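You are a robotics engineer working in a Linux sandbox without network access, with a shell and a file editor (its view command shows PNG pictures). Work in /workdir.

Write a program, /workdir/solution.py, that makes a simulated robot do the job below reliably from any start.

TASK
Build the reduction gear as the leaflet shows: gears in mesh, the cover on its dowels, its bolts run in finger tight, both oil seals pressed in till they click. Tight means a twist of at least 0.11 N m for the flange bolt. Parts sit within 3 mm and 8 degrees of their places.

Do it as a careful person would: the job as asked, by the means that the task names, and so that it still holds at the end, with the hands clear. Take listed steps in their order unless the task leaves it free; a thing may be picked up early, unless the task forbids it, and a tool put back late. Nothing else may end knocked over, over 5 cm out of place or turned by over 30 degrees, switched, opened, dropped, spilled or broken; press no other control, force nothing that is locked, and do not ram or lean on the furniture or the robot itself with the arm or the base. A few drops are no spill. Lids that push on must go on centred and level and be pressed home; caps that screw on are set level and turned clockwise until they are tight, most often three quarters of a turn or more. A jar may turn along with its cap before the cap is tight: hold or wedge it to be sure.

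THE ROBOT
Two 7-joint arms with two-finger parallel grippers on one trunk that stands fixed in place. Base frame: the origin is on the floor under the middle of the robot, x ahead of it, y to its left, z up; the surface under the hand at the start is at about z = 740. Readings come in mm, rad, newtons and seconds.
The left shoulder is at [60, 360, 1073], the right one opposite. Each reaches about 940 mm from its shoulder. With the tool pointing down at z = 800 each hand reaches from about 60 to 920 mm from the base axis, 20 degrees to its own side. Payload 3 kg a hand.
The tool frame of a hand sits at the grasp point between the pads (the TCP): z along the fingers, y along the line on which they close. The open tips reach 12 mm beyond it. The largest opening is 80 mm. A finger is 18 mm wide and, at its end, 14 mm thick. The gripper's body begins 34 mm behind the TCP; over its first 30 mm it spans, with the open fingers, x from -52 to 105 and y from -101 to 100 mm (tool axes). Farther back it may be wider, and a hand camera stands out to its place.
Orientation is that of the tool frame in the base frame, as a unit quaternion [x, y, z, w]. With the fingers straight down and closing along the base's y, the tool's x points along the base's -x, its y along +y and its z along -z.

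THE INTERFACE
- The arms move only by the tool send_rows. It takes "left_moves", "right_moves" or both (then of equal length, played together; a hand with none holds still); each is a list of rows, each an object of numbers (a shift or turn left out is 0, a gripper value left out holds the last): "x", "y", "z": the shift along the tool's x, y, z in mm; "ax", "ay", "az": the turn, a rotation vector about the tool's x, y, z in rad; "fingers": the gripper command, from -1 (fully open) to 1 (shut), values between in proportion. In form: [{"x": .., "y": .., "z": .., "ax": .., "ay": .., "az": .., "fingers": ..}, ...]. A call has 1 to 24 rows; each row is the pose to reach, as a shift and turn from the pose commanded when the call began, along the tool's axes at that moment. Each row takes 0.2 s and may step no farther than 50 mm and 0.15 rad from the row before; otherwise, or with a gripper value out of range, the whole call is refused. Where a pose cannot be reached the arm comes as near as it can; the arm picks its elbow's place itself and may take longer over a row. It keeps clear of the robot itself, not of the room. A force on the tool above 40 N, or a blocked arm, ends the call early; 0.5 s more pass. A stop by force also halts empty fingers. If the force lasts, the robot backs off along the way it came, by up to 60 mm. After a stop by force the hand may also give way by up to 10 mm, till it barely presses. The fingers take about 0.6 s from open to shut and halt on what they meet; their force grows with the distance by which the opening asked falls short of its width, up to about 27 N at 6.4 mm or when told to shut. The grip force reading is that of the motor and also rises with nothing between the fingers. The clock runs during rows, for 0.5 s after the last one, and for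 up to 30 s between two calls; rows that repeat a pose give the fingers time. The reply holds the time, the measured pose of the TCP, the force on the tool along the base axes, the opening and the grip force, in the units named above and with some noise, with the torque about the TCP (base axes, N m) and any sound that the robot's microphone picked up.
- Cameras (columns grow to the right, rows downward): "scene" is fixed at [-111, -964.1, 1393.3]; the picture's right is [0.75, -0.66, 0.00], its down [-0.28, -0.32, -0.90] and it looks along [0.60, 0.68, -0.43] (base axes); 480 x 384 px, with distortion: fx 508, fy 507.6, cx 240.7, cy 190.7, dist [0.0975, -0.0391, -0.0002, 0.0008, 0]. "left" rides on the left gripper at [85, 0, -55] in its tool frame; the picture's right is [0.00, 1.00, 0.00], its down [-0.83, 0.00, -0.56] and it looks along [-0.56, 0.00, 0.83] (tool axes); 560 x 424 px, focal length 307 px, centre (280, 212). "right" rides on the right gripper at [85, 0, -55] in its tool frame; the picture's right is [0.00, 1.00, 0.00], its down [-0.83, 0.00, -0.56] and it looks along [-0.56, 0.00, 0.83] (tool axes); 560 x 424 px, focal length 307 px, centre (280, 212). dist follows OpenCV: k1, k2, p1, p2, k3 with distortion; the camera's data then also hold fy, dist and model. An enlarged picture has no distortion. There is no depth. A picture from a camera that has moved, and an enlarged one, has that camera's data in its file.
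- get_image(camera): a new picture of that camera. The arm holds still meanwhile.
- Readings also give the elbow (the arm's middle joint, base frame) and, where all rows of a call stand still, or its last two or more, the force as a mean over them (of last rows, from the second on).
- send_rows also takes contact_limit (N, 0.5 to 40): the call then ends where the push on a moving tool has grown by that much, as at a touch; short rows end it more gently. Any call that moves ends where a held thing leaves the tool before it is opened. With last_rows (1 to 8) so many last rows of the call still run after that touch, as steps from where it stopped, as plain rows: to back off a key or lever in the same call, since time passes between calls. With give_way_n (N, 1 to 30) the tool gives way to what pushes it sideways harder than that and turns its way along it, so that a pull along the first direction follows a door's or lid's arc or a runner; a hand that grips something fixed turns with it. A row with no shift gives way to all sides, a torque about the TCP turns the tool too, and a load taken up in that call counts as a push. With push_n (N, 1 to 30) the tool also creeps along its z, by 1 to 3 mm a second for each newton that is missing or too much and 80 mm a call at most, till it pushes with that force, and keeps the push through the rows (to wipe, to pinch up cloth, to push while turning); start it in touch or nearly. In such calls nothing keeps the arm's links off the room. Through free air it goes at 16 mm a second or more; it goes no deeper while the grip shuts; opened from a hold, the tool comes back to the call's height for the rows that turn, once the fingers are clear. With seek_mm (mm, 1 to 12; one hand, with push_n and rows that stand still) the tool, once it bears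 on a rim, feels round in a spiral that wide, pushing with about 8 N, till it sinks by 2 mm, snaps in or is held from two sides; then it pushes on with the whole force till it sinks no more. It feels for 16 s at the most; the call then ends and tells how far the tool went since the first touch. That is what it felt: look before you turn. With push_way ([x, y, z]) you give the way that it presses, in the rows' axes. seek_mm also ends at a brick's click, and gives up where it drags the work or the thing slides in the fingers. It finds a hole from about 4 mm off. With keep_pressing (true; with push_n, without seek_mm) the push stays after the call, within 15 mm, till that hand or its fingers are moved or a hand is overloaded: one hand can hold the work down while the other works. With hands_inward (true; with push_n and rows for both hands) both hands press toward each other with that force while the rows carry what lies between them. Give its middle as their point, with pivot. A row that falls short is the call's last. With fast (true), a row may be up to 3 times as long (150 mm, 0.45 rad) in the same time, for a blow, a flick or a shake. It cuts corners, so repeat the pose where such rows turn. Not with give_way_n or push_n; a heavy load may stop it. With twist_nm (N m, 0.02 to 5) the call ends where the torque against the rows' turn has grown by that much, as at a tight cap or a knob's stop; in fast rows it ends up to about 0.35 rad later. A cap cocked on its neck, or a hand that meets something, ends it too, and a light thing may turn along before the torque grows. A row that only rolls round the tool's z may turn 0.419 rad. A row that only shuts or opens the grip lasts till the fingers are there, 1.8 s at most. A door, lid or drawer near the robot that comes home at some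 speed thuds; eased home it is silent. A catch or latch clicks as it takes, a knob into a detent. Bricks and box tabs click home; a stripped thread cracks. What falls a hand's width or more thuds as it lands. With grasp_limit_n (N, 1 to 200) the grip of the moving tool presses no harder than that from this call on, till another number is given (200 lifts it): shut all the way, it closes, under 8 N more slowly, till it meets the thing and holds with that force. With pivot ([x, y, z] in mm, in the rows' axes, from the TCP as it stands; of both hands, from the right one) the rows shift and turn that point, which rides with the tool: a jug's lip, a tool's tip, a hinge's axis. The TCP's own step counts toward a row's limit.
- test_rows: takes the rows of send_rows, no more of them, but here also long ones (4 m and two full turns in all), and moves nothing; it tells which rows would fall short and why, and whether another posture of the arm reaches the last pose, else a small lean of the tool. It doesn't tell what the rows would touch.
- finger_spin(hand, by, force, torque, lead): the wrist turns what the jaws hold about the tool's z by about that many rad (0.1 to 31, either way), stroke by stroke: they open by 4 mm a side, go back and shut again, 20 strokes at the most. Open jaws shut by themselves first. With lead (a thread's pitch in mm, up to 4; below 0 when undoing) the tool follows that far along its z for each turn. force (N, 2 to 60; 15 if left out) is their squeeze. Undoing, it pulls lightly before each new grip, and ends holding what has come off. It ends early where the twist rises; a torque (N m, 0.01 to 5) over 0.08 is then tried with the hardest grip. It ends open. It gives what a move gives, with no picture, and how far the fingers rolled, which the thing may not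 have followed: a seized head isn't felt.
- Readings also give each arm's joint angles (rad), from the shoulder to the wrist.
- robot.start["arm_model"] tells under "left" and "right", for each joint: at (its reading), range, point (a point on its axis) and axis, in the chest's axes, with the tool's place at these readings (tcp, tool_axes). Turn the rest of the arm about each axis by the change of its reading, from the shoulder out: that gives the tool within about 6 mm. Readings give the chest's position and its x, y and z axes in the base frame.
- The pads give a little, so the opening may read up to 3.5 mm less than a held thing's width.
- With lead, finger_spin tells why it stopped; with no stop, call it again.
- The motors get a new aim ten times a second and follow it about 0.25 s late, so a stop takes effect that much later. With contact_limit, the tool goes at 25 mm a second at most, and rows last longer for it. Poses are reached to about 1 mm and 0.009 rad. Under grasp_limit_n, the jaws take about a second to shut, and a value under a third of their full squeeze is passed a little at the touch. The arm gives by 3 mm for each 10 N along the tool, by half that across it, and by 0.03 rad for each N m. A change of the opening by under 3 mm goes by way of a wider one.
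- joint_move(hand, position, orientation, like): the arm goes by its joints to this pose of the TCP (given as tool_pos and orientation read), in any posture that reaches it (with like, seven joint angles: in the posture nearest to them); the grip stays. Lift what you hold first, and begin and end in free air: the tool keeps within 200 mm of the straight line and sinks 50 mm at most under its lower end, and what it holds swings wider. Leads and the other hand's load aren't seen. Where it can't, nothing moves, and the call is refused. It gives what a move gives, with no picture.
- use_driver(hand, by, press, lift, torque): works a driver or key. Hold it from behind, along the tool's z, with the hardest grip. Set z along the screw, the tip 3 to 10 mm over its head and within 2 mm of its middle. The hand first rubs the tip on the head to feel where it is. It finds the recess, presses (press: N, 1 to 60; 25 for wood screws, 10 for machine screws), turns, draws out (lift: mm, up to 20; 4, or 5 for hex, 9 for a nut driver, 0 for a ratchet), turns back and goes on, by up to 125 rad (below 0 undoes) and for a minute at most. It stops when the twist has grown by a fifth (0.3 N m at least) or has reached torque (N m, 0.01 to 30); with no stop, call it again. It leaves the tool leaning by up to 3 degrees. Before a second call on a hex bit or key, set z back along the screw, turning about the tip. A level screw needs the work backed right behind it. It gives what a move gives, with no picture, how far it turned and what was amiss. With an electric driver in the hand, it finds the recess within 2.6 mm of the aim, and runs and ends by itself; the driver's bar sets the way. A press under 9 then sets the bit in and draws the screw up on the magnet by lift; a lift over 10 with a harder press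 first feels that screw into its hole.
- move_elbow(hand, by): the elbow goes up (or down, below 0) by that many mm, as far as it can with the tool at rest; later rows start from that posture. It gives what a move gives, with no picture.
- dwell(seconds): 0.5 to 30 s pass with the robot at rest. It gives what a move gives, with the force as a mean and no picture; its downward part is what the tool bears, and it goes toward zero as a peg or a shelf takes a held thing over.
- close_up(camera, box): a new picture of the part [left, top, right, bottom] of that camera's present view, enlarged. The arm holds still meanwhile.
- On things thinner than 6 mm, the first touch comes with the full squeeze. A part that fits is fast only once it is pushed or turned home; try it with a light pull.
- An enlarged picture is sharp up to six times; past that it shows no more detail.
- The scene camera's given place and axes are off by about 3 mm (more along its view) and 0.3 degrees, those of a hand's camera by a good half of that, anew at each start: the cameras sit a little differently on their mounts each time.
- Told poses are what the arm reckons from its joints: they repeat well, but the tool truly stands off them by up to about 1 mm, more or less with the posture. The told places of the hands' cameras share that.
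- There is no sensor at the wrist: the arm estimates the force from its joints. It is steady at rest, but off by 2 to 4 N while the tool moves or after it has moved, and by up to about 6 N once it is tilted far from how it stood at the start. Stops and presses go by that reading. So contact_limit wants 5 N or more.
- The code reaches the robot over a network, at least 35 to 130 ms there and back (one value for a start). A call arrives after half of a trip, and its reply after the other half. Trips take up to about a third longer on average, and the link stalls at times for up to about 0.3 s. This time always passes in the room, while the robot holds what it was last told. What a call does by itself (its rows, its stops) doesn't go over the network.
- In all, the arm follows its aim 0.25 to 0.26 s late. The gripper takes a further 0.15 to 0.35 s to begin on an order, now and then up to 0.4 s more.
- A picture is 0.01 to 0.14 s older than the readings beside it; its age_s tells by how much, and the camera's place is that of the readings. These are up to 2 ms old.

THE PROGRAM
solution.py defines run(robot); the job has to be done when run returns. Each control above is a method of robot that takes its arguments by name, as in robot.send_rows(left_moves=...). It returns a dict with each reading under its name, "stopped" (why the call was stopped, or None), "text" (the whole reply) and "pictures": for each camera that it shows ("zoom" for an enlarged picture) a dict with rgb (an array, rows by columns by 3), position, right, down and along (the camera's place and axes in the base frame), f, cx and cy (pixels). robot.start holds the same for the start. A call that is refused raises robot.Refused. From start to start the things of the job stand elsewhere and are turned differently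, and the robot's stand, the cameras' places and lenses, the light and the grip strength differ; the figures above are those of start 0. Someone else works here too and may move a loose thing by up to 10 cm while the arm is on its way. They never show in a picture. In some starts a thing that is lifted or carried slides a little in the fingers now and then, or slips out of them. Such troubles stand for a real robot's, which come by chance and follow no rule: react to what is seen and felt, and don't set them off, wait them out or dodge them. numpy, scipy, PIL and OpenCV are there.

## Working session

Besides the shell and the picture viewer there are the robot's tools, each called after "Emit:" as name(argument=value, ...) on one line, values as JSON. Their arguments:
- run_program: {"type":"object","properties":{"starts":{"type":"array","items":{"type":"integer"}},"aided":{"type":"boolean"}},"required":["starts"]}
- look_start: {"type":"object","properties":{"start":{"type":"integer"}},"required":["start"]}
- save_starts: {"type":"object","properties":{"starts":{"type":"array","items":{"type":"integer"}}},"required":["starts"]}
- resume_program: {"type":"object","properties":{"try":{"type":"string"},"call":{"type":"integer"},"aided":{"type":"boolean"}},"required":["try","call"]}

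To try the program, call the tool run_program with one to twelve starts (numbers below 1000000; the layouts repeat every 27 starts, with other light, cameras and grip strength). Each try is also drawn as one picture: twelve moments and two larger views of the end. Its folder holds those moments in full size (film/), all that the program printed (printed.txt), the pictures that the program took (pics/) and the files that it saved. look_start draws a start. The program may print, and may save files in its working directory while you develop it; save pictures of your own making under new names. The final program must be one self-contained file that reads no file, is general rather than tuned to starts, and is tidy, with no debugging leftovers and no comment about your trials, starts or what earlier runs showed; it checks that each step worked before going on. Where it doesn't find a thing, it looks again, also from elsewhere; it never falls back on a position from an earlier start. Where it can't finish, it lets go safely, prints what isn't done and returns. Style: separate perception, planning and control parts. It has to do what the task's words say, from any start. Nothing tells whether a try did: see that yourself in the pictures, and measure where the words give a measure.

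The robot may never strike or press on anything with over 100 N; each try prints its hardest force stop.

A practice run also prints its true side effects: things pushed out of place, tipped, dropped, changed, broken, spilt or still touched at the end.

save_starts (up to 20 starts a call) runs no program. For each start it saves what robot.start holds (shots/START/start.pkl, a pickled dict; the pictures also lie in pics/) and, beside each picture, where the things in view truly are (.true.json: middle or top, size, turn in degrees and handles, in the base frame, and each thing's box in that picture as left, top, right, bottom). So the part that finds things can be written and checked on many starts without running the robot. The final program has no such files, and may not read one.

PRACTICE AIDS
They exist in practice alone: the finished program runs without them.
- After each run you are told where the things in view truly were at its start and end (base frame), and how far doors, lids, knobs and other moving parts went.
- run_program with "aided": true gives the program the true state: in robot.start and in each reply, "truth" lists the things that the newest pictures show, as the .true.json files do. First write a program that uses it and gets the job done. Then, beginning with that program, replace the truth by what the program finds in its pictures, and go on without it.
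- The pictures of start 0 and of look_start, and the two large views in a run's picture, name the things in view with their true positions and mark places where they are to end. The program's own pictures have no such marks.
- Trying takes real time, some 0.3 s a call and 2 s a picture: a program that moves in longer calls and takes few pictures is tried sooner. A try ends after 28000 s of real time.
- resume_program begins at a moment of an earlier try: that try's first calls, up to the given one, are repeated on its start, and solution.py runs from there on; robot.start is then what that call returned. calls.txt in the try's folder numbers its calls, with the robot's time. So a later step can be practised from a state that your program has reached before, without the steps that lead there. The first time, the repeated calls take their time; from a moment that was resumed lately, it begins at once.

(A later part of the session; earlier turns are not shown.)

View /workdir/ends_052.png

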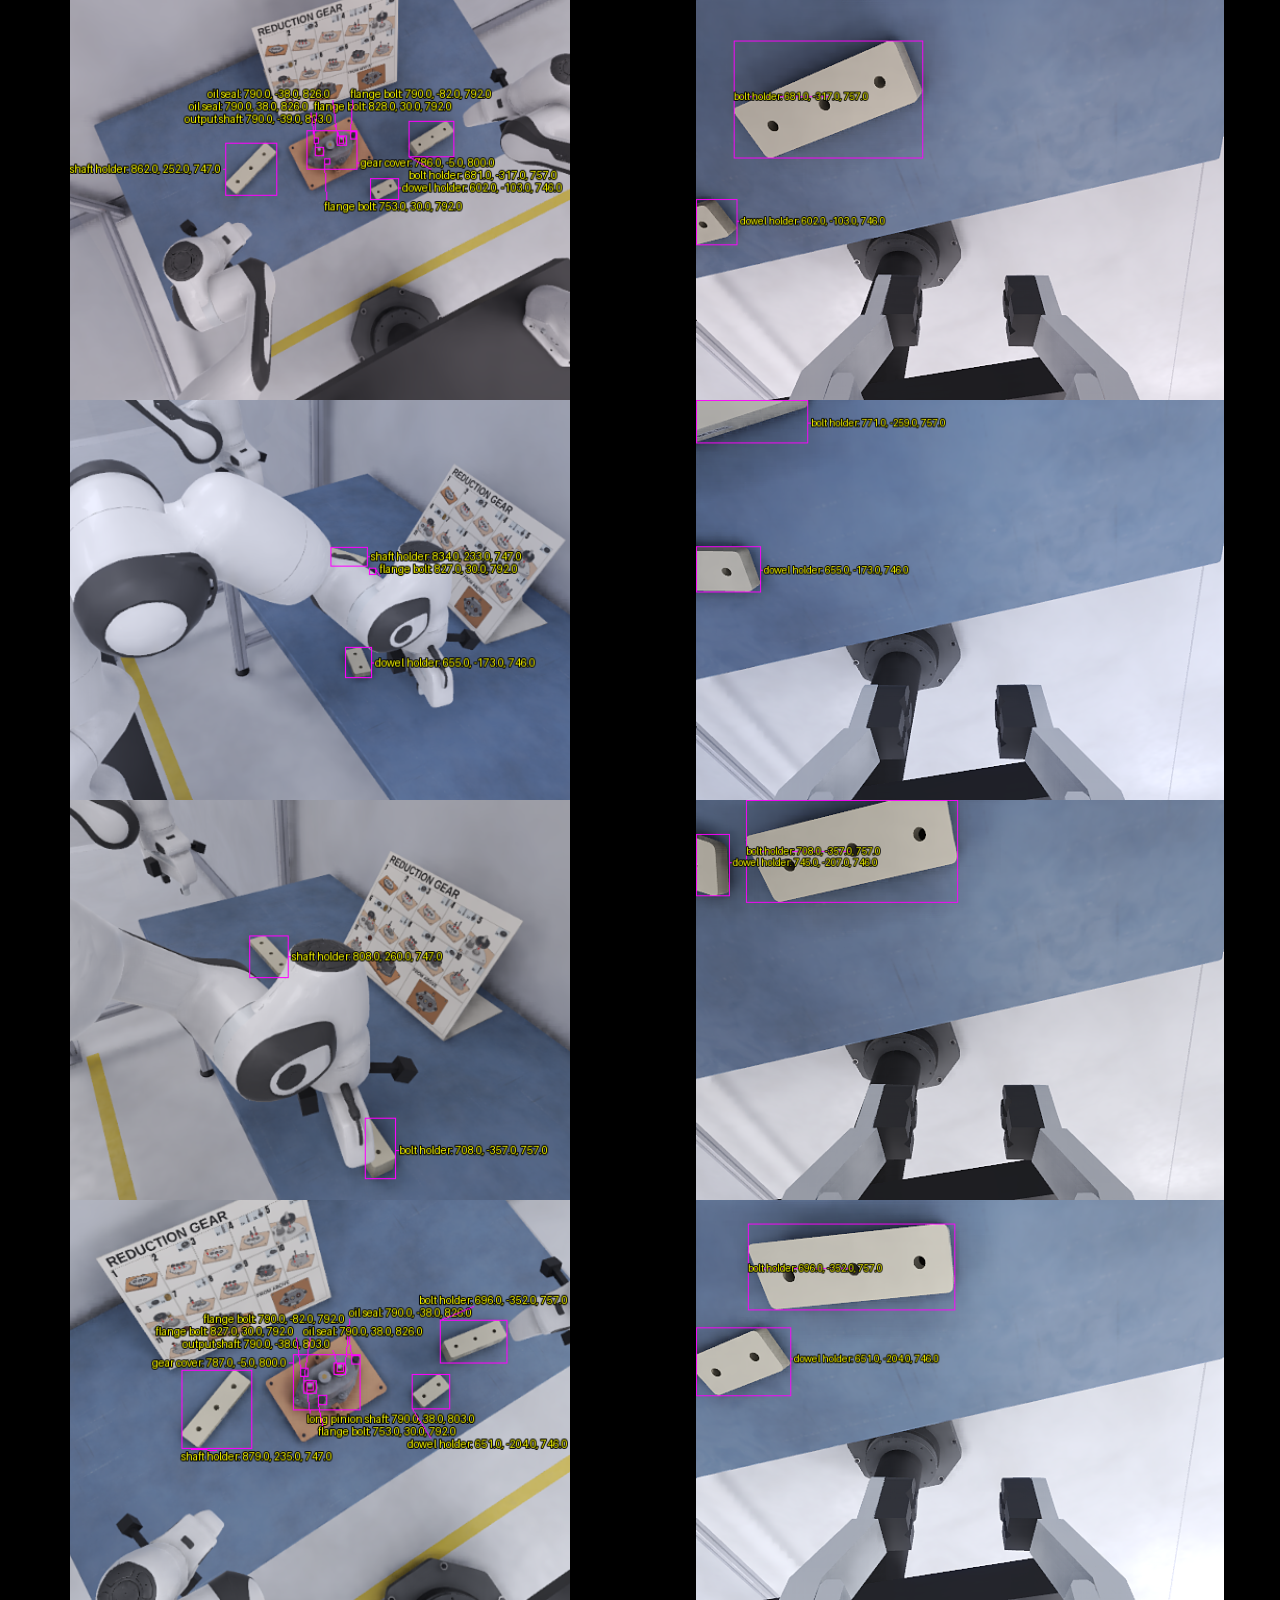

